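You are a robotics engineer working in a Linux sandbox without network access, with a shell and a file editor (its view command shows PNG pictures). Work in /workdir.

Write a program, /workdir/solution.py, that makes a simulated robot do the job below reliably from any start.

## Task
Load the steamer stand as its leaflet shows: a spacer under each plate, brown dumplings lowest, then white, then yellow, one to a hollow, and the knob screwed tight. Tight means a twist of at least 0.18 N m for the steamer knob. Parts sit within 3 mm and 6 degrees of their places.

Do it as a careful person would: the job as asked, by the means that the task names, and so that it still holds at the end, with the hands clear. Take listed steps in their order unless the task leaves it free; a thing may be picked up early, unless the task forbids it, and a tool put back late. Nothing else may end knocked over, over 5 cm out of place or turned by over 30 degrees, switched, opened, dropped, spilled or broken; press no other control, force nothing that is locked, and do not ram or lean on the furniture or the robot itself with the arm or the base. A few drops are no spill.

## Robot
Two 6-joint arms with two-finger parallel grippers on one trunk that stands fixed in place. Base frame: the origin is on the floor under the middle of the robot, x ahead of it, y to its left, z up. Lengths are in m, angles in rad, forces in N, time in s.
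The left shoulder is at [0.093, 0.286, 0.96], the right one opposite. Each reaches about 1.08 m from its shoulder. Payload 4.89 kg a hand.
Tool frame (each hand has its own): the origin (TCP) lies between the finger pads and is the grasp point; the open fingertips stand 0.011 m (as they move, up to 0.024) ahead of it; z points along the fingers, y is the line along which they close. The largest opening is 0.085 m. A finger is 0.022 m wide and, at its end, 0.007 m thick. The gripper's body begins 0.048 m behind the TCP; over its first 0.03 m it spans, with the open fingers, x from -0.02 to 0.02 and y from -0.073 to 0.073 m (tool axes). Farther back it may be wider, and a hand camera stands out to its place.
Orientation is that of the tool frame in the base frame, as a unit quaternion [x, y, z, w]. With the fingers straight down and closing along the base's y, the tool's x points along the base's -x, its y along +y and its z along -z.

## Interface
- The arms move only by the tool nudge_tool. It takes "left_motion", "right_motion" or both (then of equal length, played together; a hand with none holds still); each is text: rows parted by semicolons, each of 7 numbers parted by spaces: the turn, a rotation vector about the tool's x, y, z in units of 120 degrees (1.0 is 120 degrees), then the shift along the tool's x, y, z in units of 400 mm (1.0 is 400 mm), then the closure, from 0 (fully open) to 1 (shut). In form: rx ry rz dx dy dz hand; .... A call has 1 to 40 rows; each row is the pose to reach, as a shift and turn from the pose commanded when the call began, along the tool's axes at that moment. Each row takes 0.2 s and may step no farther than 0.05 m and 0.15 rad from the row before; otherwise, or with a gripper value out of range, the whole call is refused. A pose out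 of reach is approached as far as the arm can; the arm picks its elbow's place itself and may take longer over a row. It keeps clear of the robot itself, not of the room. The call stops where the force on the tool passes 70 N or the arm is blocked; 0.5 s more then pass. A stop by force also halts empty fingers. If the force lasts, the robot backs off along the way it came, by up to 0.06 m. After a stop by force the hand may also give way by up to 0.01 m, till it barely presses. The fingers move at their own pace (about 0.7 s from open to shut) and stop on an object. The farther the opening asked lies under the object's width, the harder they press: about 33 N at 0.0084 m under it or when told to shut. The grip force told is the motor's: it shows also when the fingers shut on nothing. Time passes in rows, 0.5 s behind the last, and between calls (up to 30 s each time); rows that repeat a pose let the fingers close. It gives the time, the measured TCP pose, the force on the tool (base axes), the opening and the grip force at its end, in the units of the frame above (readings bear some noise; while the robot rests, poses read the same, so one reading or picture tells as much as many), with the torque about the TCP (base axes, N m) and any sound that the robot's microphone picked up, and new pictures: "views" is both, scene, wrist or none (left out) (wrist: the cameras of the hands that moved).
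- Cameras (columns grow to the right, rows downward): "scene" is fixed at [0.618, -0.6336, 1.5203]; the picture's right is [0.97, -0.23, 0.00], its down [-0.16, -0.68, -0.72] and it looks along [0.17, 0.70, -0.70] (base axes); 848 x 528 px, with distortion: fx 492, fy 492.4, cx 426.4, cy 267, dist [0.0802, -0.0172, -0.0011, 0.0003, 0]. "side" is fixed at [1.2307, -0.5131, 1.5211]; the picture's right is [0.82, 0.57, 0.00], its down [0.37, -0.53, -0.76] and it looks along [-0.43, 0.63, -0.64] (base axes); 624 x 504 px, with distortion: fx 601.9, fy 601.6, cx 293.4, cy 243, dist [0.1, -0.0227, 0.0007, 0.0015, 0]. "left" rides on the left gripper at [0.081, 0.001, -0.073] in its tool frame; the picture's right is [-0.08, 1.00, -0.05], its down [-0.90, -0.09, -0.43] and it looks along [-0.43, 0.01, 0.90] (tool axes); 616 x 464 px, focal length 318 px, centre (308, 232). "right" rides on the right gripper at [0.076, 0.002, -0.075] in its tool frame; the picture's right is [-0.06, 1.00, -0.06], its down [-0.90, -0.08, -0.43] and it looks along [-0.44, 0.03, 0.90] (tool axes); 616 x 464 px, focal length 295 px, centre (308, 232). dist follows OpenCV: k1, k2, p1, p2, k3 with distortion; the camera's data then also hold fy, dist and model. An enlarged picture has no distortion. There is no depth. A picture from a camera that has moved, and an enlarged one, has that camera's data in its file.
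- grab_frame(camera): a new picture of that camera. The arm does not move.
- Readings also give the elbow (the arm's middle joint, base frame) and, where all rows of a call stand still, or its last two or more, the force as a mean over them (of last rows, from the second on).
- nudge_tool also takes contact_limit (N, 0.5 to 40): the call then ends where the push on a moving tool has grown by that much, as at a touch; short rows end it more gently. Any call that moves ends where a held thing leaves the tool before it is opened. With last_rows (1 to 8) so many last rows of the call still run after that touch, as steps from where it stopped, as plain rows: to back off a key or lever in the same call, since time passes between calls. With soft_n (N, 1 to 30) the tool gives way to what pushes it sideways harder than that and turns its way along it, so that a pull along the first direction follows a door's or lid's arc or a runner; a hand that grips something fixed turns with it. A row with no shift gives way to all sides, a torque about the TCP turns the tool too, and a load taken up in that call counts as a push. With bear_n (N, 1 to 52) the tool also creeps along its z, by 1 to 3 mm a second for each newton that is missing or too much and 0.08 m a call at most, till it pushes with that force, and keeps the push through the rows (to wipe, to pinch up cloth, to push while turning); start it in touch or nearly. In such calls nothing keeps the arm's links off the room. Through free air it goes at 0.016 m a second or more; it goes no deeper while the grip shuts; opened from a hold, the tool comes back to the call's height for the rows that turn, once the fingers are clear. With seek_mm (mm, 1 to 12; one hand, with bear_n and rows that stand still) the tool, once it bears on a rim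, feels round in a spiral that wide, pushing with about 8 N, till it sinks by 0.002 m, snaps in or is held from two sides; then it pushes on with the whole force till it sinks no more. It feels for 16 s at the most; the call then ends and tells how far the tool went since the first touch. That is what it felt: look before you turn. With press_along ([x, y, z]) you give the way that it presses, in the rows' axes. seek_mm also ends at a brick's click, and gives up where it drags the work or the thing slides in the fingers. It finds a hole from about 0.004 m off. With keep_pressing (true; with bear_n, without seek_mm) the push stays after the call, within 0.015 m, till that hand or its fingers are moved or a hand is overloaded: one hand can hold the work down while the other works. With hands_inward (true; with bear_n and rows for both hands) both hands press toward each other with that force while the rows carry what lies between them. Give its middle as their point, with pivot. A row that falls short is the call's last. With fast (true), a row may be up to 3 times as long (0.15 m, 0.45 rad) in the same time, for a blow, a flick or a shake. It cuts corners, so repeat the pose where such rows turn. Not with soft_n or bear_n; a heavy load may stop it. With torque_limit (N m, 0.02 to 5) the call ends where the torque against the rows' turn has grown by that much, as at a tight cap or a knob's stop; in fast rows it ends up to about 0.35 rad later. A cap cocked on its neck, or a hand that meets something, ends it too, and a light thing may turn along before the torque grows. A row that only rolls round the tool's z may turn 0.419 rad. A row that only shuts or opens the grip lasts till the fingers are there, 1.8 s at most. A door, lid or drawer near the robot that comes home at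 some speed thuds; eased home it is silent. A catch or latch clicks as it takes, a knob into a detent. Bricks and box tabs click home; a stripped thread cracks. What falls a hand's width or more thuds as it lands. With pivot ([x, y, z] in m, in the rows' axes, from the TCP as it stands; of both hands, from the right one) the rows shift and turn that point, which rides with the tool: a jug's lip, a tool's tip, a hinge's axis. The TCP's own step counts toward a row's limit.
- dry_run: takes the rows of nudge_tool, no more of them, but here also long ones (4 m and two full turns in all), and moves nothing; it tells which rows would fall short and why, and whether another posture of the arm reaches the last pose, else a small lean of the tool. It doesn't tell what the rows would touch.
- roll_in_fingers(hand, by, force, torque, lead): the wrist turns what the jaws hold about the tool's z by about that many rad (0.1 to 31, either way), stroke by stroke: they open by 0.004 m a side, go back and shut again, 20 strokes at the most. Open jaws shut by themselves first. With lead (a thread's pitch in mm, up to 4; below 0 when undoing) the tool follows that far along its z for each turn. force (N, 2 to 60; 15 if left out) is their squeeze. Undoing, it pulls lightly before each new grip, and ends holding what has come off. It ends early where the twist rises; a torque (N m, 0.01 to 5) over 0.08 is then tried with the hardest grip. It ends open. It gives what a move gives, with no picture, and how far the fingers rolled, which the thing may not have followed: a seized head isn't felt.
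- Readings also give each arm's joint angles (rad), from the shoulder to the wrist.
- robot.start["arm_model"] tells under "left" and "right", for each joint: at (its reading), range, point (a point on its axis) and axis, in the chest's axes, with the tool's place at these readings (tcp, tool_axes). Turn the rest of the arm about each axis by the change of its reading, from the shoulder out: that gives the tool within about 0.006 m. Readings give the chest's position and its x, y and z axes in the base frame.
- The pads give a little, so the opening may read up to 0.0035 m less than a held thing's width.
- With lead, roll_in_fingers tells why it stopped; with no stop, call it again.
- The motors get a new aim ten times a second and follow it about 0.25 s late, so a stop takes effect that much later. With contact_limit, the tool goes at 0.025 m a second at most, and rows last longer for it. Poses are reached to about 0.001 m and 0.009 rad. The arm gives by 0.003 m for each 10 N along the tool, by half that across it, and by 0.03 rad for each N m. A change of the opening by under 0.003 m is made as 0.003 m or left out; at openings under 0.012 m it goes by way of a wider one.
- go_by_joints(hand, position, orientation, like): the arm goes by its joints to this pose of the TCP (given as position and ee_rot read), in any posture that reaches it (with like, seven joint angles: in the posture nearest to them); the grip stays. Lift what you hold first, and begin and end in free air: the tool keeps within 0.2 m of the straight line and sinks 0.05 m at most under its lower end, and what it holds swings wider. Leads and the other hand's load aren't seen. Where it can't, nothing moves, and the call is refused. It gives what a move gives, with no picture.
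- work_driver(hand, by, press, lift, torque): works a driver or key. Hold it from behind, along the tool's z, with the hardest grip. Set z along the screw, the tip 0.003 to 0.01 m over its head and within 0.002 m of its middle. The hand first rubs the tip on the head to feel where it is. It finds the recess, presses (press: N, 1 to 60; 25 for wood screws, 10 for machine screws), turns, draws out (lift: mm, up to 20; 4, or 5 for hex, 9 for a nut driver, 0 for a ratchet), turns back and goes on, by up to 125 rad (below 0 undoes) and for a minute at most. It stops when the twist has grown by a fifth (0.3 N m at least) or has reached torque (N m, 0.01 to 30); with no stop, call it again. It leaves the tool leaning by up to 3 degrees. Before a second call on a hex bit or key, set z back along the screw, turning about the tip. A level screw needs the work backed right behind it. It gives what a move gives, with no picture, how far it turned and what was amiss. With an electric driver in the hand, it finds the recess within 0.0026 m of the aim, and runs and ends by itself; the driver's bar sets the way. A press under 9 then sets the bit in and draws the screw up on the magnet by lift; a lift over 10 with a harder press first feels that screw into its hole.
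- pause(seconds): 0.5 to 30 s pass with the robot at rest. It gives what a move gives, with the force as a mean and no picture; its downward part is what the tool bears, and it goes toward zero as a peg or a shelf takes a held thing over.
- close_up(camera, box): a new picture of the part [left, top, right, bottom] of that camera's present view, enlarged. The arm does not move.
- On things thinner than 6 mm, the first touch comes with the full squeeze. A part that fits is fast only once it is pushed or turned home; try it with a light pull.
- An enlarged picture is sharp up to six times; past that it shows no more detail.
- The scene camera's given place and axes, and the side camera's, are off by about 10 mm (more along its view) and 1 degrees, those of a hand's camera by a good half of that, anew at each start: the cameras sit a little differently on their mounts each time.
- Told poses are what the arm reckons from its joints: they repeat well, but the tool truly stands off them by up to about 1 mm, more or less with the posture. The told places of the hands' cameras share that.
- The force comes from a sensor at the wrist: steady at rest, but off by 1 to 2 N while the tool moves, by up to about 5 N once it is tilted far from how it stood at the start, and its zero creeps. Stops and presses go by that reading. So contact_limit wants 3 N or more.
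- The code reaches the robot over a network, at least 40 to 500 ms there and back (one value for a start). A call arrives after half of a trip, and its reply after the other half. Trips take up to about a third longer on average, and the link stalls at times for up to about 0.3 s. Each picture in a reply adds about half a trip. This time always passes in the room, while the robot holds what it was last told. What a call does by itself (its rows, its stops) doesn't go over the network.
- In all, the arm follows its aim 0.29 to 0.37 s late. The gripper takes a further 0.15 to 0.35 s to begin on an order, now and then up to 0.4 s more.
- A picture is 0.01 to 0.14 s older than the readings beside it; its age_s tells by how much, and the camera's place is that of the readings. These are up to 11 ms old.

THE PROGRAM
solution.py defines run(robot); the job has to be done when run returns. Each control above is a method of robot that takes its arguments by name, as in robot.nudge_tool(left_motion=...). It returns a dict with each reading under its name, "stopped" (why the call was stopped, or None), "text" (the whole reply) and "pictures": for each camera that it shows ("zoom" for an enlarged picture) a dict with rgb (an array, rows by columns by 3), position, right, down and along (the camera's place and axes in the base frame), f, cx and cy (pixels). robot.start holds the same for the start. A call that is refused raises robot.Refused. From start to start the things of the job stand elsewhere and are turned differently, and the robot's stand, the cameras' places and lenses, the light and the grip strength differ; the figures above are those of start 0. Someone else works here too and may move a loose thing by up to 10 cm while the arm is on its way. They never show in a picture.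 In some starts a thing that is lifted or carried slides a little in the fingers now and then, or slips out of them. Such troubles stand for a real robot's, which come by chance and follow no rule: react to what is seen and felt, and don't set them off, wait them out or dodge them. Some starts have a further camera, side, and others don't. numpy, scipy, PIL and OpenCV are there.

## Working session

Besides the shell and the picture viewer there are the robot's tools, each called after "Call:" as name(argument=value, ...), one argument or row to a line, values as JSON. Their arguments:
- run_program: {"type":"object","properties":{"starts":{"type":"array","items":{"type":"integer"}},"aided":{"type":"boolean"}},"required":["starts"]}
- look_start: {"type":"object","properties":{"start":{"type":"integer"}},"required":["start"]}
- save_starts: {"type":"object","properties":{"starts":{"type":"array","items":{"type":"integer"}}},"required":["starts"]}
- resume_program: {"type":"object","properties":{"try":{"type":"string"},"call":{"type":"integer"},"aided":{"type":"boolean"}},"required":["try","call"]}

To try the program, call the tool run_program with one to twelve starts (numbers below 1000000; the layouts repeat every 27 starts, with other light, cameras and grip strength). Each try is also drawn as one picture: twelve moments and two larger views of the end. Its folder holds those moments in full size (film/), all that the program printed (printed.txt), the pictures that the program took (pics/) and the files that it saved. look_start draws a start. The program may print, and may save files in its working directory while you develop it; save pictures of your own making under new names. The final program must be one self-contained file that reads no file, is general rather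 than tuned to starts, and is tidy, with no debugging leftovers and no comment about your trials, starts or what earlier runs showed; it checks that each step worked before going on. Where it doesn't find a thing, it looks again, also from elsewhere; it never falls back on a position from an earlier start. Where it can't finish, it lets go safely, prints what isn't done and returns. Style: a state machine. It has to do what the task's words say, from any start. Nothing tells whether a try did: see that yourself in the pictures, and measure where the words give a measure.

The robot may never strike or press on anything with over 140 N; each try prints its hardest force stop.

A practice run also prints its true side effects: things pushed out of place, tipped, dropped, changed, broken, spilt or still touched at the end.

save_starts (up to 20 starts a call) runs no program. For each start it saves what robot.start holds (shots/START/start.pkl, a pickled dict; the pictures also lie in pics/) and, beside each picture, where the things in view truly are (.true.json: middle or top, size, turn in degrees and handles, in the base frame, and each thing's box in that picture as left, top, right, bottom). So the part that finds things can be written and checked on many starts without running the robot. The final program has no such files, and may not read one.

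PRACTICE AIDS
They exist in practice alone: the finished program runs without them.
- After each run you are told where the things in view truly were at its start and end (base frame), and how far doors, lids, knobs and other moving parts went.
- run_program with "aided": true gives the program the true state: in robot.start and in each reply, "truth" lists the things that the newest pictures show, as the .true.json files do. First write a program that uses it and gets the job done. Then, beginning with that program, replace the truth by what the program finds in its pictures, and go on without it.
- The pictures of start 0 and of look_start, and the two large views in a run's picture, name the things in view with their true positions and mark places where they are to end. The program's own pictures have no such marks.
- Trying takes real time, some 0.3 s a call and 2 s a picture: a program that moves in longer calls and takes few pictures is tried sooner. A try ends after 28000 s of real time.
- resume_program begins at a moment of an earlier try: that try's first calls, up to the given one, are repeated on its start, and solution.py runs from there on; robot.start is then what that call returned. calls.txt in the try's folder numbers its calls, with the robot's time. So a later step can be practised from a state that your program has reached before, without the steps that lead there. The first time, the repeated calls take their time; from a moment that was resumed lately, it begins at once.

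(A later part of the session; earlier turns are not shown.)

```bash
cd /workdir/dev && cat src/10_arm.py src/15_shapes.py
```

```text
"""Loads the steamer stand: spacer, plate and four dumplings, three times over, then the knob.

Lengths are in metres and angles in radians unless a name says otherwise.
"""
import contextlib
import dataclasses
import enum
import functools
import itertools

import cv2
import numpy as np
from scipy import ndimage
from scipy.spatial.distance import cdist
from scipy.spatial.transform import Rotation

MM = 0.001
DEG = np.pi / 180
UP = np.array([0.0, 0.0, 1.0])


class Setback(Exception):
    """A step did not work out, but may be tried again."""


# ---------------------------------------------------------------- geometry

def norm(v):
    return np.sqrt(np.einsum("...i,...i", v, v))


def unit(v):
    return v / np.maximum(norm(v), 1e-12)[..., None]


def cross(a, b):
    return a[..., [1, 2, 0]] * b[..., [2, 0, 1]] - a[..., [2, 0, 1]] * b[..., [1, 2, 0]]


def level(v):
    return v * (1, 1, 0)


def wrap(angle, period=2 * np.pi):
    return (angle + period / 2) % period - period / 2


def heading(angle):
    return np.stack([np.cos(angle), np.sin(angle), np.zeros_like(angle)], -1)


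def bearing(v):
    return np.arctan2(v[..., 1], v[..., 0])


def turn(vector):
    return Rotation.from_rotvec(vector).as_matrix()


def angle_between(a, b):
    return np.arccos(np.clip(a @ b, -1, 1))


def swing(a, b):
    """The shortest rotation that takes direction a to direction b."""
    axis = cross(a, b)
    if norm(axis) < 1e-9:
        axis = cross(a, np.eye(3)[np.argmin(np.abs(a))])
    return turn(unit(axis) * angle_between(a, b))


def attitude(yaw, lean=0.0, roll=0.0):
    """Tool axes: the fingers point down and, by lean, toward yaw; the camera is behind them."""
    (cy, cl, cr), (sy, sl, sr) = np.cos([yaw, lean, roll]), np.sin([yaw, lean, roll])
    return (np.array([[cy, -sy, 0], [sy, cy, 0], [0, 0, 1]])
            @ np.array([[cl, 0, -sl], [0, 1, 0], [sl, 0, cl]])
            @ np.array([[-1, 0, 0], [0, cr, sr], [0, sr, -cr]]))


def attitude_angles(axes):
    return np.array([bearing(-axes[:, 0]), np.arcsin(np.clip(-axes[2, 0], -1, 1)),
                     np.arctan2(axes[2, 1], -axes[2, 2])])


def apply_homography(matrix, points):
    mapped = points @ matrix[:, :2].T + matrix[:, 2]
    return mapped[..., :2] / mapped[..., 2:]


class Pose:
    """A place and three axes."""

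    def __init__(self, at, axes=np.eye(3)):
        self.at, self.axes = np.array(at, float), np.array(axes, float)

    def __matmul__(self, other):
        return Pose(self.at + self.axes @ other.at, self.axes @ other.axes)

    def inverse(self):
        back = np.linalg.inv(self.axes)
        return Pose(-back @ self.at, back)

    def map(self, points):
        return points @ self.axes.T + self.at

    def shifted(self, by):
        return Pose(self.at + by, self.axes)

    def at_height(self, z):
        return self.shifted(UP * (z - self.at[2]))

    def turned(self, rotation, about):
        return Pose(about + rotation @ (self.at - about), rotation @ self.axes)

    def righted(self):
        return self.turned(swing(self.axis, UP), self.at)

    @property
    def axis(self):
        return self.axes[:, 2]

    @property
    def tilt(self):
        return angle_between(self.axis, UP)


# ---------------------------------------------------------------- arms and cameras

FULL_GAP, JAW_STEP, LEAST_SQUEEZE_N = 0.0852, 3 * MM, 0.35
UPPER_ARM, FOREARM, WRIST_SIDE, WRIST_LINK, TOOL_LENGTH = 0.425, 0.392, 0.1339, 0.1, 0.242
PICTURE_SIZE = np.array([616, 464])


def fingertip(gap):
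    """How far the fingertips stand ahead of the TCP at this opening."""
    return np.sqrt(0.0572 ** 2 - (gap / 2 - 0.0064) ** 2) - 0.0333


def finger_boxes(gap):
    """The fingers' pads, backs and links in the tool frame, each by two opposite corners."""
    tip, inner = fingertip(gap), gap / 2
    boxes = np.array([[(-0.011, inner, tip - 0.0375), (0.011, inner + 0.007, tip)],
                      [(-0.011, inner, tip - 0.0375), (0.011, inner + 0.012, tip - 0.008)],
                      [(-0.02, inner, -0.09), (0.02, 0.06 + 0.15 * gap, tip - 0.06)],
                      [(-0.02, inner, tip - 0.06), (0.02, inner + 0.032, tip - 0.0375)]])
    return np.concatenate([boxes, boxes * (1, -1, 1)])


@functools.lru_cache
def hand_balls(gap):
    """The gripper and its camera as balls in the tool frame: rows of centre and radius."""
    boxes = [(box, 6 * MM, 0) if k % 4 < 2 else (box, 10 * MM, MM) for k, box in enumerate(finger_boxes(gap))]
    boxes += [(((-0.055, -0.018, -0.122), (-0.032, 0.018, -0.083)), 7 * MM, MM),
              (((0.066, -0.021, -0.112), (0.105, 0.021, -0.07)), 10 * MM, 5 * MM),
              (((0.03, -0.021, -0.125), (0.09, 0.021, -0.11)), 10 * MM, 3 * MM)]
    balls = [(0, 0, z, 0.0385 if z > -0.15 else 0.044) for z in np.arange(-0.24, -0.075, 0.01)]
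    for (low, high), spacing, radius in boxes:
        balls += itertools.product(*(np.linspace(a, b, int(abs(b - a) / spacing) + 2) for a, b in zip(low, high)),
                                   [radius])
    return np.array(balls)


def log_colours(rgb):
    return np.log(rgb.astype(np.float32) + 12)


class Picture:
    """A hand camera's picture. Pixel centres lie at whole numbers."""

    def __init__(self, arm, data, cast=0.0):
        self.arm, self.rgb, self.cast = arm, np.ascontiguousarray(data["rgb"]), cast
        self.focal, self.centre = data["f"], np.array([data["cx"], data["cy"]]) - 0.5
        left, _, right = np.linalg.svd(np.stack([data["right"], data["down"], data["along"]], 1))
        self.told = Pose(data["position"], left @ right)
        self.told_tool = arm.told_pose()
        self.joints = arm.joint_lines(self.told_tool)
        self.hands = [(hand, hand.told_pose(), hand.gap()) for hand in arm.body.arms]
        self.correct()

    def correct(self):
        """Places the camera by the arm's present calibration."""
        self.pose = self.arm.deviation(self.joints) @ self.told @ self.arm.mount_error

    def project(self, points):
        seen = (points - self.pose.at) @ self.pose.axes
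        return self.focal * seen[..., :2] / np.maximum(seen[..., 2:], 1e-3) + self.centre

    def rays(self, pixels):
        flat = (np.asarray(pixels, float) - self.centre) / self.focal
        return flat @ self.pose.axes[:, :2].T + self.pose.axis

    def on_level(self, pixels, z):
        rays = self.rays(pixels)
        return self.pose.at + rays * (z - self.pose.at[2]) / np.minimum(rays[..., 2:], -1e-3)

    def pixels_per_metre(self, point):
        return self.focal / max((point - self.pose.at) @ self.pose.axis, 1e-3)

    def shows(self, points, margin=0):
        pixels = self.project(points)
        return np.all((pixels > margin) & (pixels < np.array(self.rgb.shape[1::-1]) - 1 - margin), -1)

    def homography(self, z, pose=None):
        """From (x, y) on the level z to pixels."""
        pose = pose or self.pose
        lens = np.array([[self.focal, 0, self.centre[0]], [0, self.focal, self.centre[1]], [0, 0, 1]])
        return lens @ pose.axes.T @ np.column_stack([np.eye(3)[:, :2], UP * z - pose.at])


class Arm:
    """One arm with its gripper and camera. Poses given to it and by it are calibrated ones."""

    def __init__(self, body, name):
        self.body, self.name = body, name
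        self.side = 1 if name == "left" else -1
        start = body.robot.start
        self.base = np.array(start["chest position"]) + start["arm_model"][name]["point"][0]
        self.joint_errors, self.mount_error = np.zeros(5), Pose(np.zeros(3))
        self.commanded, self.opening = self.told_pose(), self.gap()
        self.table_colour = self.close_up_cast = np.zeros(3)
        self.lens = Picture(self, start["pictures"][name])
        self.mount = self.lens.told_tool.inverse() @ self.lens.told

    def reading(self, name):
        return self.body.readings[f"{self.name}_{name}"]

    def gap(self):
        return self.reading("finger_gap")

    def squeeze(self):
        return self.reading("finger_force")

    def told_pose(self):
        return Pose(self.reading("position"), Rotation.from_quat(self.reading("ee_rot")).as_matrix())

    def calibrated(self, told):
        return self.deviation(self.joint_lines(told)) @ told

    def pose(self):
        return self.calibrated(self.told_pose())

    def aim(self):
        """The commanded pose; the arm rests within a millimetre of it."""
        return self.calibrated(self.commanded)

    def reckon(self, commanded):
        """Keeps track of the commanded pose, which the readings show only to within the arm's play."""
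        miss = commanded.inverse() @ self.told_pose()
        twist = Rotation.from_matrix(miss.axes).as_rotvec()
        share = 0.2 if norm(miss.at) < 2.5 * MM and norm(twist) < 2 * DEG else 1
        self.commanded = commanded @ Pose(share * miss.at, turn(share * twist))

    def azimuth(self, pose):
        offset = pose.at - TOOL_LENGTH * pose.axis - self.base
        return bearing(offset) + self.side * np.arcsin(min(WRIST_SIDE / norm(offset[:2]), 1))

    def joint_lines(self, pose):
        """A point on each of the first five joints' axes, and those axes."""
        outward = heading(self.azimuth(pose))
        across = np.array([-outward[1], outward[0], 0])
        link = unit(cross(pose.axis, across))
        flange = pose.at - TOOL_LENGTH * pose.axis
        wrist = flange - WRIST_LINK * link + self.side * WRIST_SIDE * across
        span = norm(wrist - self.base)
        rise = np.arctan2(wrist[2] - self.base[2], (wrist - self.base) @ outward) + np.arccos(
            min((span ** 2 + UPPER_ARM ** 2 - FOREARM ** 2) / (2 * span * UPPER_ARM), 1))
        elbow = self.base + UPPER_ARM * (np.cos(rise) * outward + np.sin(rise) * UP)
        return (np.array([self.base, self.base, elbow, wrist, flange]),
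                np.array([UP, across, across, across, link]))

    def deviation(self, joint_lines):
        """What the joints' zero errors do to the hand in this posture."""
        points, axes = joint_lines
        return Pose(self.joint_errors @ cross(points, axes), turn(self.joint_errors @ axes))

    def reaches(self, pose, reserve=0.006):
        points, axes = self.joint_lines(pose)
        return (0.25 < norm(points[3] - self.base) < UPPER_ARM + FOREARM - reserve
                and angle_between(-pose.axes[:, 0], axes[4]) < 165 * DEG
                and abs(pose.axis @ axes[1]) < 0.9)

    def within_reach(self, pose):
        """The pose, drawn toward the shoulder as far as the arm needs."""
        for _ in range(200):
            if norm(self.joint_lines(pose)[0][3] - self.base) < UPPER_ARM + FOREARM - 0.003:
                break
            pose = pose.shifted(0.004 * unit(level(self.base - pose.at)))
        return pose

    def balls(self, pose, gap):
        """The hand, the wrist and the forearm at this pose: rows of centre and radius."""
        hand = hand_balls(round(gap, 3))
        (_, _, elbow, wrist, flange), axes = self.joint_lines(pose)
        corners = elbow, wrist, flange - WRIST_LINK * axes[4], flange
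        links = np.concatenate([np.linspace(a, b, 8) for a, b in zip(corners, corners[1:])])
        return np.r_[np.c_[pose.map(hand[:, :3]), hand[:, 3]], np.c_[links, np.full(len(links), 0.075)]]

    def coordinates(self, pose):
        """Place and attitude angles, with the yaw counted within the wrist's range."""
        angles, azimuth = attitude_angles(pose.axes), self.azimuth(pose)
        angles[0] = azimuth + wrap(angles[0] - azimuth)
        return np.r_[pose.at, angles]

    def path(self, waypoints, step, start=None):
        poses, here = [], self.coordinates(start or self.aim())
        for waypoint in waypoints:
            change = self.coordinates(waypoint) - here
            count = int(np.ceil(max(norm(change[:3]) / step, norm(change[3:]) / 0.13, 1)))
            for i in range(1, count + 1):
                values = here + change * i / count
                poses.append(self.within_reach(Pose(values[:3], attitude(*values[3:]))))
            here = here + change
        return poses

    def commands(self, waypoints, step):
        """The path in the arm's own reckoning."""
        poses = [self.deviation(self.joint_lines(pose)).inverse() @ pose for pose in self.path(waypoints, step)]
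        return poses or [self.commanded]

    def rows(self, poses):
        origin, closure = self.commanded.inverse(), np.clip(1 - self.opening / FULL_GAP, 0, 1)
        steps = [origin @ pose for pose in poses]
        return "; ".join(" ".join(f"{value:.6f}" for value in (
            *Rotation.from_matrix(step.axes).as_rotvec() / (120 * DEG), *step.at / 0.4, closure))
            for step in steps)

    def move(self, *waypoints, opening=None, **options):
        """Goes through the waypoints; returns why it stopped short, or None."""
        if opening is not None:
            self.opening = opening
        return self.body.move({self: waypoints}, **options)

    def set_opening(self, opening):
        self.move(opening=opening)

    def close_to(self, opening):
        """Sets the opening and waits while the jaws rebound; returns the gap at which they rest."""
        for _ in range(4):
            if not self.move(opening=opening) and self.gap() < opening + JAW_STEP:
                break
        return self.gap()

    def mean_squeeze(self):
        readings = []
        for _ in range(4):
            self.move()
            readings.append(self.squeeze())
        return np.mean(readings)

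    def pinch(self, width):
        """Closes gently to that width, and anew to a lesser one if no squeeze is felt.

        The jaws come to a rest, and then make the least step that they can.
        """
        wide = self.opening
        for width in width - np.arange(4) * MM:
            self.close_to(wide)
            rested = self.close_to(width + JAW_STEP)
            for share in (0.53, 0.6, 0.67, 0.77, 0.87, 1):
                if self.close_to(width + (1 - share) * JAW_STEP) < rested - 0.3 * JAW_STEP:
                    break
            if self.mean_squeeze() > LEAST_SQUEEZE_N:
                break

    def seek_down(self):
        """Bears down lightly and feels for a way on."""
        self.move(settle=2, bear_n=8, seek_mm=3, press_along=(-self.commanded.axes[2]).tolist())
        self.reckon(self.told_pose())

    def roll(self, **options):
        """Turns what the jaws hold, and lets go; returns why it ended early, or an empty text."""
        stopped = self.body.call("roll_in_fingers", hand=self.name, **options)
        self.reckon(self.told_pose())
        self.opening = self.gap()
        return stopped or ""

    def picture(self):
        return Picture(self, self.body.robot.grab_frame(camera=self.name)["pictures"][self.name])

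    def close_up(self, point, radius):
        """An enlarged picture of the ball of that radius about the point."""
        seen = (self.pose() @ self.mount).inverse().map(point)
        depth = max(seen[2], 0.02)
        half = max(self.lens.focal * radius * norm(seen) / depth ** 2, PICTURE_SIZE[1] / 12)
        half = half * PICTURE_SIZE / PICTURE_SIZE[1]
        if half[1] > 0.45 * PICTURE_SIZE[1]:
            return self.picture()
        middle = np.clip(self.lens.focal * seen[:2] / depth + self.lens.centre, half, PICTURE_SIZE - half)
        return self.enlarged([int(round(value)) for value in (*middle - half, *middle + half)])

    def enlarged(self, box):
        reply = self.body.robot.close_up(camera=self.name, box=box)
        return Picture(self, reply["pictures"]["zoom"], self.close_up_cast)

    def learn_close_up_cast(self):
        """Sees how the colours of enlarged pictures differ from those of plain ones."""
        left, top, right, bottom = box = [int(value) for value in (*PICTURE_SIZE // 8, *PICTURE_SIZE * 7 // 8)]
        plain = self.picture().rgb[top:bottom, left:right]
        enlarged = cv2.resize(self.enlarged(box).rgb, plain.shape[1::-1], interpolation=cv2.INTER_AREA)
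        self.close_up_cast = np.mean(log_colours(enlarged) - log_colours(plain), (0, 1))


class Body:
    """The link to the robot, with its newest readings."""

    def __init__(self, robot):
        self.robot, self.readings, self.arms = robot, robot.start, ()
        self.left, self.right = self.arms = Arm(self, "left"), Arm(self, "right")

    def other(self, arm):
        return self.right if arm is self.left else self.left

    def call(self, control, **arguments):
        self.readings = getattr(self.robot, control)(**arguments)
        return self.readings["stopped"]

    def move(self, waypoints, step=0.04, settle=0, **options):
        """Moves one arm or both; returns why they stopped short, or None."""
        paths = {arm: arm.commands(points, step) for arm, points in waypoints.items()}
        length = max(map(len, paths.values())) + settle
        for first in range(0, length, 40):
            parts = {arm: (path + path[-1:] * length)[first:min(first + 40, length)] for arm, path in paths.items()}
            stopped = self.call("nudge_tool", **options,
                                **{f"{arm.name}_motion": arm.rows(part) for arm, part in parts.items()})
            for arm, part in parts.items():
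                arm.reckon(arm.told_pose() if stopped else part[-1])
            if stopped:
                return stopped
        return None


# ---------------------------------------------------------------- the things of the job

STEEL = (0.5, 0.16, -0.02)


class Shape:
    """A solid of revolution about z, given in mm at its nominal size.

    pieces: convex profiles of (radius, height); rings: creases (x, y, z, radius, slopes of the normals of
    the faces that show them, in degrees); detail: how closely real things follow the profiles;
    grips: how high over its foot the fingertips may end, best first; width: across it there;
    tone: its brightness, red over green and green over blue, as logarithms against the table's;
    clear: the share of its outline that close-ups show at least, if it is there.
    """
    CELL = 0.25 * MM

    def __init__(self, name, pieces, grips, width, clear, rings=(), detail=0.12, tone=STEEL, soft=False):
        self.name, self.clear, self.tone, self.soft, self.detail = name, clear, tone, soft, detail * MM
        self.grips, self.width = np.array(grips) * MM, width * MM
        profiles = [np.array(piece) * MM for piece in pieces]
        self.radius, self.height = np.concatenate(profiles).max(0)
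        self.waist = np.mean([z for r, z in np.concatenate(profiles) if r > 0.95 * self.radius])
        circle = heading(np.linspace(0, 2 * np.pi, 72, endpoint=False))
        self.pieces = [np.concatenate([r * circle + z * UP for r, z in profile]) for profile in profiles]
        self.rings = [((r * circle + (x, y, z)) * MM, np.array(slopes) * DEG) for x, y, z, r, *slopes in rings]
        section = np.zeros((1200, 600), np.uint8)
        for profile in profiles:
            corners = np.concatenate([profile, profile[::-1] * (-1, 1)]) / self.CELL + (0, 200)
            cv2.fillPoly(section, [np.round(corners).astype(np.int32)], 1)
        self.section = self.CELL * (ndimage.distance_transform_edt(1 - section)
                                    - ndimage.distance_transform_edt(section) + section)

    def likeness(self, logs):
        """How well colours, as logarithms against the table's, match this shape's: from 0 to 1."""
        tone = np.stack([logs.mean(-1), logs[..., 0] - logs[..., 1], logs[..., 1] - logs[..., 2]], -1)
        spread = np.r_[0.4, 0.07 + 0.16 * np.abs(np.subtract(self.tone[1:], (0.16, -0.04)))]
        return np.exp(-0.5 * norm((tone - self.tone) / spread) ** 2)


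QUARTERS = heading(np.arange(4) * 90 * DEG)
HOLLOWS = (43.7 * QUARTERS + 3 * UP) * MM
COLLAR_HEIGHT = 12.4 * MM


def tube_end(radius, z, side):
    """The creases of a chamfered tube's upper (side 1) or lower (side -1) end."""
    return [(0, 0, z - side * depth, r, *(side * np.array(slopes))) for depth, r, *slopes in
            ((0.7, radius, 0, 45), (0, radius - 0.7, 45, 90), (0, 5.1, 90), (0.7, 4.4, 90, 135))]


STAND = Shape("stand", [[(67.5, 0), (67.5, 5.5), (15.5, 12.4)], [(4, 12.4), (4, 189.3), (2.6, 190.7)]],
              grips=[150], width=8, clear=0.38,
              rings=[(0, 0, 5.5, 67.5, 0, 82), (0, 0, 12.4, 15.5, 90), (0, 0, 190.7, 2.6, 45, 90)])
SPACER = Shape("spacer", [[(9.3, 0), (10, 0.7), (10, 23.3), (9.3, 24)]],
               grips=[9], width=20, clear=0.47, rings=tube_end(10, 24, 1) + tube_end(10, 0, -1))
PLATE = Shape("plate", [[(77.2, 10.8), (78, 12), (77.2, 13)], [(11, 12.4), (11, 29.3), (10.3, 30)]],
              grips=[14.2], width=22, clear=0.38,
              rings=tube_end(11, 30, 1) + [(43.7 * x, 43.7 * y, 12.4, 25.1, 90) for x, y, _ in QUARTERS]
              + [(r * x, r * y, 12.4, 2.3, 90) for r in (50.5, 62.7) for x, y, _ in QUARTERS @ turn(45 * DEG * UP)])
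KNOB = Shape("knob", [[(9.5, 0), (9.5, 16)], [(9.5, 16), (14.5, 20.5), (15.6, 24), (15.6, 34), (13.3, 37)]],
             grips=[19, 23], width=31, clear=0.5, rings=[(0, 0, 37, 13.3, 40, 90), (0, 0, 0, 4.4, -90)],
             detail=0.35, tone=(-0.5, 0.15, -0.04))
BROWN = Shape("brown dumpling",
              [[(12, 0), (16.8, 3.3), (18.1, 8), (18.1, 13.6), (16.8, 18), (12.7, 21.2), (3, 22.2)]],
              grips=[6.5, 10.8], width=36, clear=0.66, detail=0.35, tone=(0, 0.48, 0.27), soft=True)
WHITE = Shape("white dumpling",
              [[(16.8 * np.cos(a), 14.55 + 16.8 * np.sin(a)) for a in np.arange(-60, 90, 12) * DEG]],
              grips=[8.5, 11], width=34, clear=0.6, detail=0.3, tone=(0.75, 0.17, -0.03), soft=True)
YELLOW = Shape("yellow dumpling", [[(14, 0), (16.1, 2), (17.5, 8.5), (16.9, 14), (13.9, 20.5), (1.2, 35.5)]],
               grips=[6, 7.5, 10.8], width=35.2, clear=0.55, detail=0.45, tone=(0.33, 0.32, 0.6), soft=True)
DUMPLINGS = BROWN, WHITE, YELLOW
MAY_BE_UPSIDE_DOWN = KNOB, WHITE, YELLOW


class Thing:
    """A shape at a pose; the pose's origin is the middle of its foot."""

    def __init__(self, shape, pose, scale):
        self.shape, self.pose, self.scale = shape, pose, scale

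    @property
    def height(self):
        return self.shape.height * self.scale

    @property
    def radius(self):
        return self.shape.radius * self.scale

    @property
    def width(self):
        return self.shape.width * self.scale

    @property
    def extent(self):
        return np.hypot(self.radius, self.height / 2)

    @property
    def middle(self):
        return self.pose.map(UP * self.height / 2)

    @property
    def waist(self):
        """The middle of its widest part."""
        return self.pose.map(UP * self.shape.waist * self.scale)

    @property
    def lowest(self):
        return min(self.pose.at[2], self.span(UP)[0])

    @property
    def lies(self):
        return self.pose.tilt > 25 * DEG

    @property
    def top(self):
        return self.pose.map(UP * self.height)

    def at_pose(self, pose):
        return Thing(self.shape, pose, self.scale)

    def span(self, direction):
        """Where it begins and ends along the direction."""
        along = self.pose.map(np.concatenate(self.shape.pieces) * self.scale) @ direction
        return np.array([along.min(), along.max()])

    def hull(self):
        """Points round it, down to the level of its foot."""
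        points = np.concatenate(self.shape.pieces)[::4] * self.scale
        return self.pose.map(points if self.lies else np.r_[points, level(points)])

    def pointed(self, direction):
        """Its pose, turned about its waist till its axis has that direction."""
        return self.pose.turned(swing(self.pose.axis, direction), self.waist)

    def spins(self, period, step):
        """Its pose, turned about its own axis by each step of the period."""
        return [self.pose @ Pose(np.zeros(3), turn(spin * UP)) for spin in np.arange(0, period - step / 2, step)]

    def distance(self, points):
        """From its surface to each point; negative inside."""
        local = (points - self.pose.at) @ self.pose.axes / (self.scale * Shape.CELL)
        cells = np.stack([local[..., 2] + 200.5, np.hypot(local[..., 0], local[..., 1]) + 0.5], -1)
        inside = np.clip(cells, 0, np.array(self.shape.section.shape) - 1)
        rows, columns = np.moveaxis(inside.astype(int), -1, 0)
        return self.scale * (self.shape.section[rows, columns] + 0.7 * Shape.CELL * norm(cells - inside))

    def hides(self, points, eye):
        rays, hidden = unit(eye - points), np.zeros(len(points), bool)
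        nearest = np.sum((self.middle - points) * rays, 1)
        chord = np.sqrt(np.maximum(self.extent ** 2 - norm(self.middle - points) ** 2 + nearest ** 2, 0))
        levels = (np.array([[0], [self.height]]) - (points - self.pose.at) @ self.pose.axis) / (
            rays @ self.pose.axis + 1e-9)
        enter = np.maximum(np.maximum(nearest - chord, levels.min(0)), MM)
        leave = np.min([nearest + chord, levels.max(0), norm(eye - points)], 0)
        through = leave > enter
        if through.any():
            samples = points[through] + np.linspace(enter[through], leave[through], 32)[..., None] * rays[through]
            hidden[through] = self.distance(samples).min(0) < -0.4 * MM
        return hidden

    def outline(self, picture):
        """Points on the edges that face the camera, and the edges' normals in the picture."""
        points, normals = [], []
        for corners, slopes in [(piece, ()) for piece in self.shape.pieces] + self.shape.rings:
            corners = self.pose.map(corners * self.scale)
            pixels = picture.project(corners)
            hull = cv2.convexHull(pixels.astype(np.float32), returnPoints=False)[:, 0]
            hull = np.append(hull, hull[0])
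            sides = np.diff(corners[hull], axis=0)
            run = np.append(0, np.cumsum(norm(sides)))
            count = int(160 * np.sqrt(run[-1])) + 1
            part, side = np.modf(np.interp((np.arange(count) + 0.5) * run[-1] / count, run, np.arange(len(run))))
            side, facing = side.astype(int), np.ones(count, bool)
            edge = corners[hull[side]] + part[:, None] * sides[side]
            for slope in slopes:
                face = np.cos(slope) * unit(edge - corners.mean(0)) + np.sin(slope) * self.pose.axis
                facing &= np.sum(face * unit(picture.pose.at - edge), 1) > 0.02
            points.append(edge[facing])
            normals.append(unit(np.diff(pixels[hull], axis=0)[side[facing], ::-1] * (1, -1)))
        return np.concatenate(points), np.concatenate(normals)
```

```bash
cd /workdir/dev && cat src/40_over.py; cat x5.py hook.py hook2.py
```

```text
# ---------------------------------------------------------------- finding things on the table

class Overview:
    """Several pictures laid over each other as seen from above."""

    def __init__(self, pictures, table):
        self.pictures, self.table, self.grid = pictures, table, Grid(1.5 * MM)
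        self.layers, self.table_colours = [], []
        for picture in pictures:
            ground = picture.on_level(pixel_grid(picture)[2::4, 2::4], table)
            nearness = np.exp(-(norm(ground - picture.pose.at) / 0.45) ** 3)
            weight = nearness * visible(ground.reshape(-1, 3), picture, []).reshape(nearness.shape)
            weight = cv2.resize(cv2.erode(weight, np.ones((5, 5)), borderValue=0), picture.rgb.shape[1::-1])
            logs = log_colours(picture.rgb)
            self.table_colours.append(np.median(logs[table_mask(picture, table)], 0))
            self.layers.append(np.dstack([logs - self.table_colours[-1], weight]).astype(np.float32))

    def table_colour(self, arm):
        return np.median([colour for colour, p in zip(self.table_colours, self.pictures) if p.arm is arm], 0)

    @functools.lru_cache(4)
    def blend(self, height, feature=lambda logs: logs):
        """The weighted mean of a feature of the pictures, on the level so high over the table."""
        total, weights = 0, 0.01
        for picture, layer in zip(self.pictures, self.layers):
            flat = self.grid.from_above(picture, layer, self.table + height)
            total += np.atleast_3d(feature(flat[..., :3])) * flat[..., 3:]
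            weights += flat[..., 3:]
        return np.squeeze(total / weights)

    def ring_votes(self, edges, radius):
        """How well a circle of that radius about each cell lies on the edges."""
        steps = np.arange(-np.ceil(radius / self.grid.cell) - 3, np.ceil(radius / self.grid.cell) + 4)
        offsets = steps + 1j * steps[:, None]
        ring = np.exp(-(np.abs(offsets) - radius / self.grid.cell) ** 2)
        kernel = ring / ring.sum() * np.exp(2j * np.angle(offsets))
        return sum(cv2.filter2D(part(edges).copy(), -1, part(kernel).copy()) for part in (np.real, np.imag))

    def peaks(self, votes, apart, count):
        """The places of the best cells, best first."""
        best = votes >= ndimage.maximum_filter(votes, 2 * int(apart / self.grid.cell) + 1)
        return self.grid.places()[best][np.argsort(-votes[best])[:count]]

    def nearest_pictures(self, point, things):
        showing = [picture for picture in self.pictures if visible(point[None], picture, things)[0]]
        return sorted(showing, key=lambda picture: norm(picture.pose.at - point))[:5]

    def scale(self):
        """The size of the set against its nominal one, by the rims of the plates."""
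        rims = self.blend(12 * MM, edge_field)
        sizes = np.arange(0.85, 1.15, 0.014)
        votes = (self.ring_votes(rims, size * PLATE.radius) for size in sizes)
        return sizes[np.argmax([v[self.grid.index(self.peaks(v, 0.06, 3))].sum() for v in votes])]

    def votes(self, shape, scale, lift=0.0, fallen=False):
        """How much each cell looks like the middle of such a thing, so high over the table."""
        height, *radii = MM * scale * np.array({
            STAND: (4, 67.5), PLATE: (12, 78), SPACER: (10, 11) if fallen else (24, 10, 4.6),
            KNOB: (15 if fallen else 28, 15.2)}.get(shape, (16, 17.6)))
        edges = self.blend(lift + height, edge_field)
        votes = np.mean([self.ring_votes(edges, radius) for radius in radii], 0)
        if fallen or shape.tone is not STEEL:
            colours = self.blend(lift + height)
            if shape is KNOB:
                colours = colours - cv2.GaussianBlur(np.minimum(colours.mean(2), 0.2), (0, 0), 25)[..., None]
            spot, about = (cv2.GaussianBlur(shape.likeness(colours), (0, 0), share * radii[0] / self.grid.cell)
                           for share in (0.35, 1.5))
            votes += 0.9 * (spot - about)
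        return votes

    def surfaces(self):
        """Where the table lies bare, and where the tray's leaf is."""
        def bare(logs):
            hue = cv2.blur(np.diff(logs), (3, 3))
            return (norm(hue) < 0.09) & (logs.mean(2) < 0.6)

        def leaf(logs):
            return (logs[..., 1] - logs[..., 2] > 0.3) & (logs[..., 0] - logs[..., 1] < 0.05)

        tray = np.zeros(self.grid.size[::-1], np.uint8)
        green = largest_patch(self.blend(4 * MM, leaf) > 0.5)
        if green.any():
            corners = cv2.boxPoints(cv2.minAreaRect(cv2.findNonZero(green.astype(np.uint8))))
            cv2.fillConvexPoly(tray, np.round(corners).astype(np.int32), 1)
        return largest_patch(self.blend(0, bare) > 0.4), tray > 0


def largest_patch(mask):
    labels, count = ndimage.label(cv2.medianBlur(mask.astype(np.uint8), 5))
    return labels == 1 + np.argmax(np.bincount(labels.ravel())[1:]) if count else labels > 0


LOADING_ORDER = [shape for dumpling in DUMPLINGS for shape in (SPACER, PLATE, *[dumpling] * 4)] + [KNOB]
LEAF_HEIGHT, TRAY_HEIGHT, TRAY_BORDER = 4 * MM, 9 * MM, 24 * MM
CLEARLY_SEEN, SEEN = 0.47, 0.33
SEAT_TOLERANCE = 2.6 * MM


def all_directions(count):
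    return [np.sqrt(1 - z * z) * heading(2.4 * k) + z * UP for k, z in enumerate(np.linspace(1, -1, count))]


class Bench:
    """What is known of the table: the stand with what is on it (stack), and the loose things.

    doubtful: the loose things of which it is not sure how they lie.
    """

    def __init__(self, table):
        self.table, self.scale, self.stack, self.loose, self.doubtful = table, None, [], [], set()
        self.grid = self.relief = self.room = None

    @property
    def stand(self):
        return self.stack[0]

    @property
    def crown(self):
        """The highest plate on the stand, or the stand itself."""
        return [thing for thing in self.stack if thing.shape in (STAND, PLATE)][-1]

    def things(self, without=()):
        return [thing for thing in self.stack + self.loose if thing not in without]

    def is_on_stand(self, thing):
        return norm(level(thing.middle - self.stand.middle)) < self.crown.radius

    def is_on_rod(self, thing):
        return norm(level(thing.middle - self.stand.middle)) < 5 * MM

    def still_to_load(self):
        shapes = list(LOADING_ORDER)
        for thing in self.stack[1:]:
            shapes.remove(thing.shape)
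        return shapes

    def seats(self):
        """Where the foot of the next thing may go."""
        if self.still_to_load()[0].soft:
            return [seat for seat in self.crown.pose.map(HOLLOWS * self.scale)
                    if all(norm(thing.pose.at - seat) > 10 * MM for thing in self.stack)]
        height = COLLAR_HEIGHT * self.scale + sum(t.height for t in self.stack if t.shape in (SPACER, PLATE))
        return [self.stand.pose.at + height * UP]

    def next_seated(self):
        return [Thing(self.still_to_load()[0], Pose(seat, self.crown.pose.axes), self.scale) for seat in self.seats()]

    def take_stock(self, pictures, expected=()):
        """Adds to the stack what the pictures show on the next seats, up to the knob.

        A white dumpling counts only where one is expected, since one that fell there may be any way up.
        """
        while len(self.still_to_load()) > 1:
            for guess in self.next_seated():
                quality, seen = self.identify(guess, pictures, 2 * MM)
                if any(norm(thing.middle - guess.middle) < 10 * MM for thing in expected):
                    quality += 0.1
                elif guess.shape is WHITE:
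                    continue
                if quality > guess.shape.clear and norm(seen.pose.at - guess.pose.at) < SEAT_TOLERANCE:
                    self.stack.append(seen if seen.shape.soft else seen.at_pose(Pose(guess.pose.at, seen.pose.axes)))
                    break
            else:
                return

    def recount(self, pictures):
        """Takes stock, and makes sure again of the dumplings that lie open."""
        self.loose = []
        self.take_stock(pictures)
        open_ones = [thing for thing in self.stack if thing.shape.soft and thing.lowest > self.crown.lowest]
        self.stack = self.things(without=open_ones)
        self.take_stock(pictures, open_ones)

    def knob_on_rod(self, pictures):
        """The knob as the pictures show it on the rod, however far it is screwed down; or None."""
        if self.still_to_load() != [KNOB]:
            return None
        guess = Thing(KNOB, Pose(self.seats()[0] + 4 * MM * UP), self.scale)
        fit = Fit([guess], pictures, freedoms(slide=3 * MM, rise=6 * MM), self.stack)
        return fit.thing if fit.quality > CLEARLY_SEEN else None

    def follow_stand(self, pictures, newest=()):
        """Fits the stack anew near where it was, with the newest things on it; returns whether it is there."""
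        stack, rows = [*self.stack, *newest], freedoms(slide=6 * MM, spin=(self.crown.shape is PLATE) * 6 * DEG)
        fit = Fit(stack, pictures, rows, self.things(without=stack))
        if fit.quality > STAND.clear:
            for thing, seen in zip(stack, fit.things):
                thing.pose = seen.pose
        return fit.quality > STAND.clear

    def ground(self, point):
        """The height of the table or the tray's leaf under the point."""
        cell = self.grid.index(point)
        return self.table + (self.room[cell] >= 0) * min(self.relief[cell], LEAF_HEIGHT * self.scale)

    def floor(self, point, things):
        """The lowest level at which something may rest at the point, among these things."""
        return max([self.ground(point)] + [
            thing.pose.at[2] + 3 * MM * self.scale for thing in things if thing.shape in (STAND, PLATE)
            and thing.pose.at[2] < point[2] and norm(level(point - thing.middle)) < 0.9 * thing.radius])

    def survey(self, overview):
        """Finds the things that are still to be loaded."""
        knob = self.knob_on_rod(overview.nearest_pictures(self.stand.top, []))
        self.grid, self.loose, self.doubtful = overview.grid, [knob] if knob else [], set()
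        bare, leaf = overview.surfaces()
        for find, shape in itertools.product((self.find_loose, self.find_fallen), (PLATE, *DUMPLINGS, SPACER, KNOB)):
            if self.missing(shape) > 0:
                self.chart(bare, leaf)
                find(overview, shape)
        self.chart(bare, leaf)

    def chart(self, bare, leaf):
        """Maps how high the tray and what stands behind the free table rise, and how far they are."""
        def distance_to(mask):
            return self.grid.cell * cv2.distanceTransform((~mask).astype(np.uint8), cv2.DIST_L2, 5)

        places, tray = self.grid.places(), distance_to(leaf) < TRAY_BORDER * self.scale
        known = bare | tray
        for thing in self.things():
            known |= norm(places - thing.middle[:2]) < thing.radius + 4 * MM
        known = distance_to(distance_to(known) > 0.03) > 0.03
        holes, _ = ndimage.label(~known)
        known |= np.bincount(holes.ravel())[holes] * self.grid.cell ** 2 < 0.03
        self.relief = (3 * distance_to(known) * (places[..., 0] > 0.8)
                       + self.scale * np.where(leaf, LEAF_HEIGHT, tray * TRAY_HEIGHT))
        self.room = distance_to(tray | ~known) - distance_to(known)

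    def find_stand(self, overview):
        """Finds the stack anywhere on the table, be the next plate on it or not."""
        first, self.scale = not self.stack, self.scale or overview.scale()
        known = self.stack or [Thing(STAND, Pose(UP * self.table), self.scale)]
        stacks, fits = [(known, known[0] if first else self.crown)], []
        if self.still_to_load()[0] is PLATE:
            stacks += [(known + [plate], plate) for plate in self.next_seated()]
        for stack, crown in stacks:
            votes = overview.votes(crown.shape, self.scale, crown.pose.at[2] - self.table)
            rows = freedoms(slide=6 * MM, spin=(crown.shape is PLATE) * 9 * DEG, grow=first * 0.02)
            starts = stack[0].spins(90 * DEG, (15 if crown.shape is PLATE else 90) * DEG)
            for place in overview.peaks(votes, 0.04, 3):
                shift = np.r_[place - crown.pose.at[:2], 0]
                fits.append(Fit(stack, overview.nearest_pictures(crown.middle + shift, []), rows,
                                starts=[start.shifted(shift) for start in starts]))
        best = max(fits, key=lambda fit: fit.quality)
        if best.quality < SEEN:
            raise Setback("the stand is not seen")
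        self.stack, self.scale = best.things[:len(known)], best.thing.scale

    def missing(self, shape):
        return self.still_to_load().count(shape) - sum(thing.shape is shape for thing in self.loose)

    def vacant(self, point):
        """Whether no known thing is at the point. Of a plate, only the hub counts."""
        return all(norm(thing.middle - point) > 0.022 if thing.shape is PLATE else thing.distance(point) > 3 * MM
                   for thing in self.things())

    def guesses(self, overview, shape, region, lift=0.0, fallen=False):
        """The thing, upright, at each vacant place of the region that looks like it; the likeliest first."""
        votes = overview.votes(shape, self.scale, lift, fallen) * region
        for place in overview.peaks(votes, shape.radius, 50):
            guess = Thing(shape, Pose((*place, self.ground(place) + lift)), self.scale)
            if region[self.grid.index(place)] and self.vacant(guess.middle):
                yield guess

    def covered_by(self, things):
        places = self.grid.places()
        return np.any([norm(places - thing.middle[:2]) < thing.radius for thing in things], 0)

    def find_loose(self, overview, shape):
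        """Adds the things of that shape which are clearly seen to stand on the table or the tray."""
        region = (self.room > -0.02 - 1.5 * shape.radius) & ~self.covered_by(self.things())
        for guess in itertools.islice(self.guesses(overview, shape, region), self.missing(shape) + 6):
            quality, seen = self.identify(guess, overview.nearest_pictures(guess.middle, self.stack), 8 * MM)
            if quality > CLEARLY_SEEN and self.vacant(seen.middle):
                self.loose.append(seen)
            if not self.missing(shape):
                break

    def find_fallen(self, overview, shape):
        """Adds, as doubtful, whatever may be one of the missing things, however it lies on the table or the stand."""
        on_stand, found = self.covered_by([self.crown]), []
        on_table = (self.room > -0.02 - 1.5 * shape.radius) & ~on_stand
        for region, lift in ((on_table, 0.0), (on_stand, self.crown.pose.at[2] + 8 * MM - self.table)):
            for guess in itertools.islice(self.guesses(overview, shape, region, lift, fallen=True), 5):
                found.append(self.identify_fallen(guess, overview.nearest_pictures(guess.top, self.stack)[:4]))
        for quality, seen in sorted(found, key=lambda pair: -pair[0]):
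            if self.missing(shape) > -2 and quality > SEEN and self.vacant(seen.middle):
                self.loose.append(seen)
                self.doubtful.add(seen)

    def scrutinise(self, guess, pictures):
        """Tells from close-ups how surely the thing is there, and how it stands or lies."""
        others = self.things(without=[guess])
        quality, seen = self.identify_fallen(guess, pictures)
        floor = self.floor(seen.middle, others)
        if guess.shape is WHITE and quality > CLEARLY_SEEN:
            seen = find_flat(seen, pictures, others, floor)
            if seen.lies:
                return quality, seen
        standing = self.identify(guess.at_pose(Pose(level(guess.middle) + UP * floor)), pictures, 10 * MM)
        return max((quality, seen), (standing[0] + 0.06, standing[1]), key=lambda sighting: sighting[0])

    def identify_fallen(self, guess, pictures):
        """Like identify, for a thing that may lie any way."""
        others = self.things(without=[guess])
        starts = guess.spins(90 * DEG, 15 * DEG) if guess.shape is PLATE else [
            guess.pointed(direction) for direction in [guess.pose.axis] + all_directions(40)]
        rough = Fit([guess], pictures, freedoms(10 * MM, 6 * MM, 12 * DEG, 12 * DEG), others, starts).thing
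        sightings = []
        for pose in (rough.pose, rough.pointed(-rough.pose.axis)):
            if guess.shape in MAY_BE_UPSIDE_DOWN or pose.axis[2] >= 0:
                rows = freedoms(2.5 * MM, 2.5 * MM, 10 * DEG, 5 * DEG, axes=pose.axes)
                fit = Fit([rough.at_pose(pose)], pictures, rows, others)
                afloat = min(fit.thing.lowest - self.floor(fit.thing.middle, others), 3 * MM)
                sightings.append((fit.likelihood() - 0.03 * max(abs(afloat) / MM - 1, 0), fit.thing))
        return max(sightings, key=lambda sighting: sighting[0])

    def identify(self, guess, pictures, doubt):
        """Looks for the thing near the guess; returns how surely it is there, and the thing as it lies."""
        rows = freedoms(slide=doubt, spin=(guess.shape is PLATE) * 9 * DEG)
        starts = guess.spins(90 * DEG, 15 * DEG) if guess.shape is PLATE else None
        fit = Fit([guess], pictures, rows, self.things(without=[guess]), starts)
        return fit.likelihood(), fit.thing

_run0=run
def run(robot):
    k=int(robot.start['left_position'][0]*1e4)%3
    if k==0: _OFFS.update({6:(0.004,0.002,0),12:(-0.003,0.003,0),15:(0.001,0.0045,0),18:(0.0045,-0.001,0)})
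    _DROPS.update([{2:0.05},{9:0.06,10:-0.03,11:0.1,12:-0.02,16:-0.02},{1:0.06,4:-0.03,8:-0.02,11:0.1,13:0.1,17:0.1,19:0.04}][k]); log('drops',_DROPS); _run0(robot)

# ======================= dev hook
import pickle as _pk, time as _time, sys as _sys
np.set_printoptions(precision=4, suppress=True, linewidth=200)
_LOG=open('log.txt','w')
def log(*a):
    print(*a,file=_LOG); _LOG.flush()
class Tap:
    """records every call and reply"""
    def __init__(s,r):
        s._r=r; s.start=r.start; s.Refused=r.Refused; s._f=open('tape.pkl','wb'); s.n=0; s.truth=r.start.get('truth'); s._dump('start',{},r.start)
    def _dump(s,name,kw,rep):
        rep=dict(rep)
        if rep.get('pictures'): rep['pictures']={k:{a:b for a,b in p.items() if a!='rgb'} for k,p in rep['pictures'].items()}
        _pk.dump((s.n,name,kw,rep),s._f); s._f.flush()
    def __getattr__(s,name):
        def f(**kw):
            rep=getattr(s._r,name)(**kw); s.n+=1; s._dump(name,kw,rep)
            if rep.get('truth'): s.truth=rep['truth']
            extra=[x[:150] for x in rep['text'].split('\n') if not x.startswith(('left_','right_','time_s','chest','left joints','right joints','taken')) and 'times; it has' not in x]
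            if extra: log('   #%d %s t=%s:'%(s.n,name,rep.get('time_s')),' | '.join(x.split('; the commanded')[0] for x in extra))
            return rep
        return f

import traceback as _tb
_NAMES={'steamer stand':STAND,'spacer tube':SPACER,'steamer plate':PLATE,'jaggery dumpling':BROWN,'rice dumpling':WHITE,'saffron dumpling':YELLOW,'steamer knob':KNOB}
_G={'state':'','k':0}
def _overlay(p,things,others,size=308):
    c=p.project(np.mean([t.middle for t in things],0)); r=min(max(max(t.extent for t in things)*p.pixels_per_metre(things[0].middle)*1.5,4),310); k=size/(2*r); o=np.clip(c,[r,min(r,232)],[616-r,max(464-r,232)])-r
    im=cv2.warpAffine(np.ascontiguousarray(p.rgb[...,::-1]),np.array([[k,0,-k*o[0]],[0,k,-k*o[1]]]),(size,size),flags=cv2.INTER_LINEAR)
    im=(255*(im/255.)**0.8).astype(np.uint8)
    for t in things:
        P,N=t.outline(p); v=visible(P,p,list(things)+list(others))
        for u in (p.project(P[v])-o)*k: cv2.circle(im,tuple(int(x) for x in np.round(u*16)),14,(255,255,0),-1,cv2.LINE_AA,4)
    return im
def _vs_truth(t):
    c=[x for x in (_G['tap'].truth or []) if _NAMES.get(x['name']) is t.shape]
    if not c: return ''
    x=min(c,key=lambda x:norm(np.array(x['centre'])-t.middle)); d=(t.middle-x['centre'])*1e3
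    return 'truth: d=%s tilt=%s'%(np.round(d,1),x.get('tilt')) if norm(d)<40 else ''
_fit0=Fit.__init__
def _fit(self,things,pictures,rows,others=(),*a,**kw):
    _fit0(self,things,pictures,rows,others,*a,**kw); _G['k']+=1; t=self.thing
    log('  fit%d %s%s q=%.2f at %s moved %s tilt %.1f'%(_G['k'],t.shape.name[:6],'+%d'%(len(things)-1) if len(things)>1 else '',self.quality,np.round(t.middle,4),np.round((t.middle-things[0].middle)*1e3,1),t.pose.tilt/DEG),_vs_truth(t))
    if pictures: cv2.imwrite('f%03d_%s_%s.jpg'%(_G['k'],_G['state'],t.shape.name[:5]),np.hstack([_overlay(p,self.things,others) for p in pictures[:2]]))
    ser=lambda L:[(x.shape.name,x.pose.at,x.pose.axes,x.scale) for x in L]
    _pk.dump(dict(k=_G['k'],state=_G['state'],things=ser(things),others=ser(others),rows=rows,pics=[p.n for p in pictures],out=ser(self.things),q=self.quality,truth=_G['tap'].truth),_G['fits']); _G['fits'].flush()
Fit.__init__=_fit
_pic0=Picture.__init__
def _pic(self,*a): _pic0(self,*a); self.n=_G['tap'].n
Picture.__init__=_pic
def _wrap(name):
    f=getattr(Job,name)
    def g(self):
        _G['state']=name; t=_time.process_time(); log('%s  #%d t=%s'%(name.upper(),_G['tap'].n,self.body.readings['time_s']))
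        try: r=f(self)
        except Exception as e: log('  !!',repr(e) if isinstance(e,Setback) else _tb.format_exc()); raise
        finally:
            if name in('calibrate','survey') and self.bench:
                b=self.bench; _pk.dump(dict(table=b.table,scale=b.scale,relief=np.float16(b.relief),room=np.float16(b.room),n=len(b.stack),things=[(x.shape.name,x.pose.at,x.pose.axes,x.scale) for x in b.things()],arms=[(a.mount_error.at,a.mount_error.axes,a.joint_errors,a.mount.at,a.mount.axes,a.table_colour) for a in self.body.arms]),open('bench%04d.pkl'%_G['tap'].n,'wb'))
        e=self.errand
        if name=='plan' and e: log('  ',e.arm.name,e.thing.shape.name,np.round(e.thing.middle,3),'att',np.round(attitude_angles(e.pick.axes)/DEG),'load' if e.loads else 'aside %s'%np.round(e.seats[0],3),'cpu %.1f'%(_time.process_time()-t))
        if name in('grasp','carry','lower'): log('   gap %.1f squeeze %.1f force %s att %s'%(e.arm.gap()*1e3,e.arm.squeeze(),e.arm.reading('ft_force'),np.round(attitude_angles(e.arm.pose().axes)/DEG,1)))
        if name=='lower': log('   placed off by',np.round(((e.arm.pose()@self.hold).at-self.target.at)*1e3,2),'aim',np.round(((e.arm.aim()@self.hold).at-self.target.at)*1e3,2))
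        return r
    setattr(Job,name,g)
for _s in State:
    if _s is not State.DONE: _wrap(_s.name.lower())
_DROPS={}
def _carry(self,f=Job.carry):
    e=self.errand; k=(e.thing.shape.name[0],len(self.bench.stack))
    if e.loads and k[1] in _DROPS:
        h=_DROPS.pop(k[1]); arm=e.arm; log('  INJECTED DROP',k,h)
        if h<0: self.travel(arm,arm.aim().at_height(self.bench.crown.top[2]-h+0.03).shifted(level(self.bench.stand.middle-e.thing.middle)+(0.02,-0.045,0)))
        else: arm.move(arm.aim().shifted(UP*(h-0.025)))
        arm.move(arm.aim().turned(turn(arm.aim().axes[:,1]*-0.5),arm.aim().at))
        arm.move(arm.aim().shifted((-0.01,0.01,0.01)),opening=e.thing.width+0.006,step=0.005); self.measure_hold()
    return f(self)
Job.carry=_carry
_OFFS={}
def _lower(self,f=Job.lower):
    if self.errand.loads and len(self.bench.stack) in _OFFS:
        self.target=self.target.shifted(_OFFS.pop(len(self.bench.stack))); log('  INJECTED OFFSET')
    return f(self)
Job.lower=_lower
def _scr(self,guess,pictures,f=Bench.scrutinise):
    q,t=f(self,guess,pictures); log('  scrutinised',t.shape.name,'q%.2f'%q,len(pictures),'pics tilt %.0f'%(t.pose.tilt/DEG),_vs_truth(t)); return q,t
Bench.scrutinise=_scr
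def run(robot):
    _G['tap']=Tap(robot); _G['fits']=open('fits.pkl','wb')
    try: Job(_G['tap']).run()
    except Exception as e: log(_tb.format_exc()); print('CRASH',repr(e))
```

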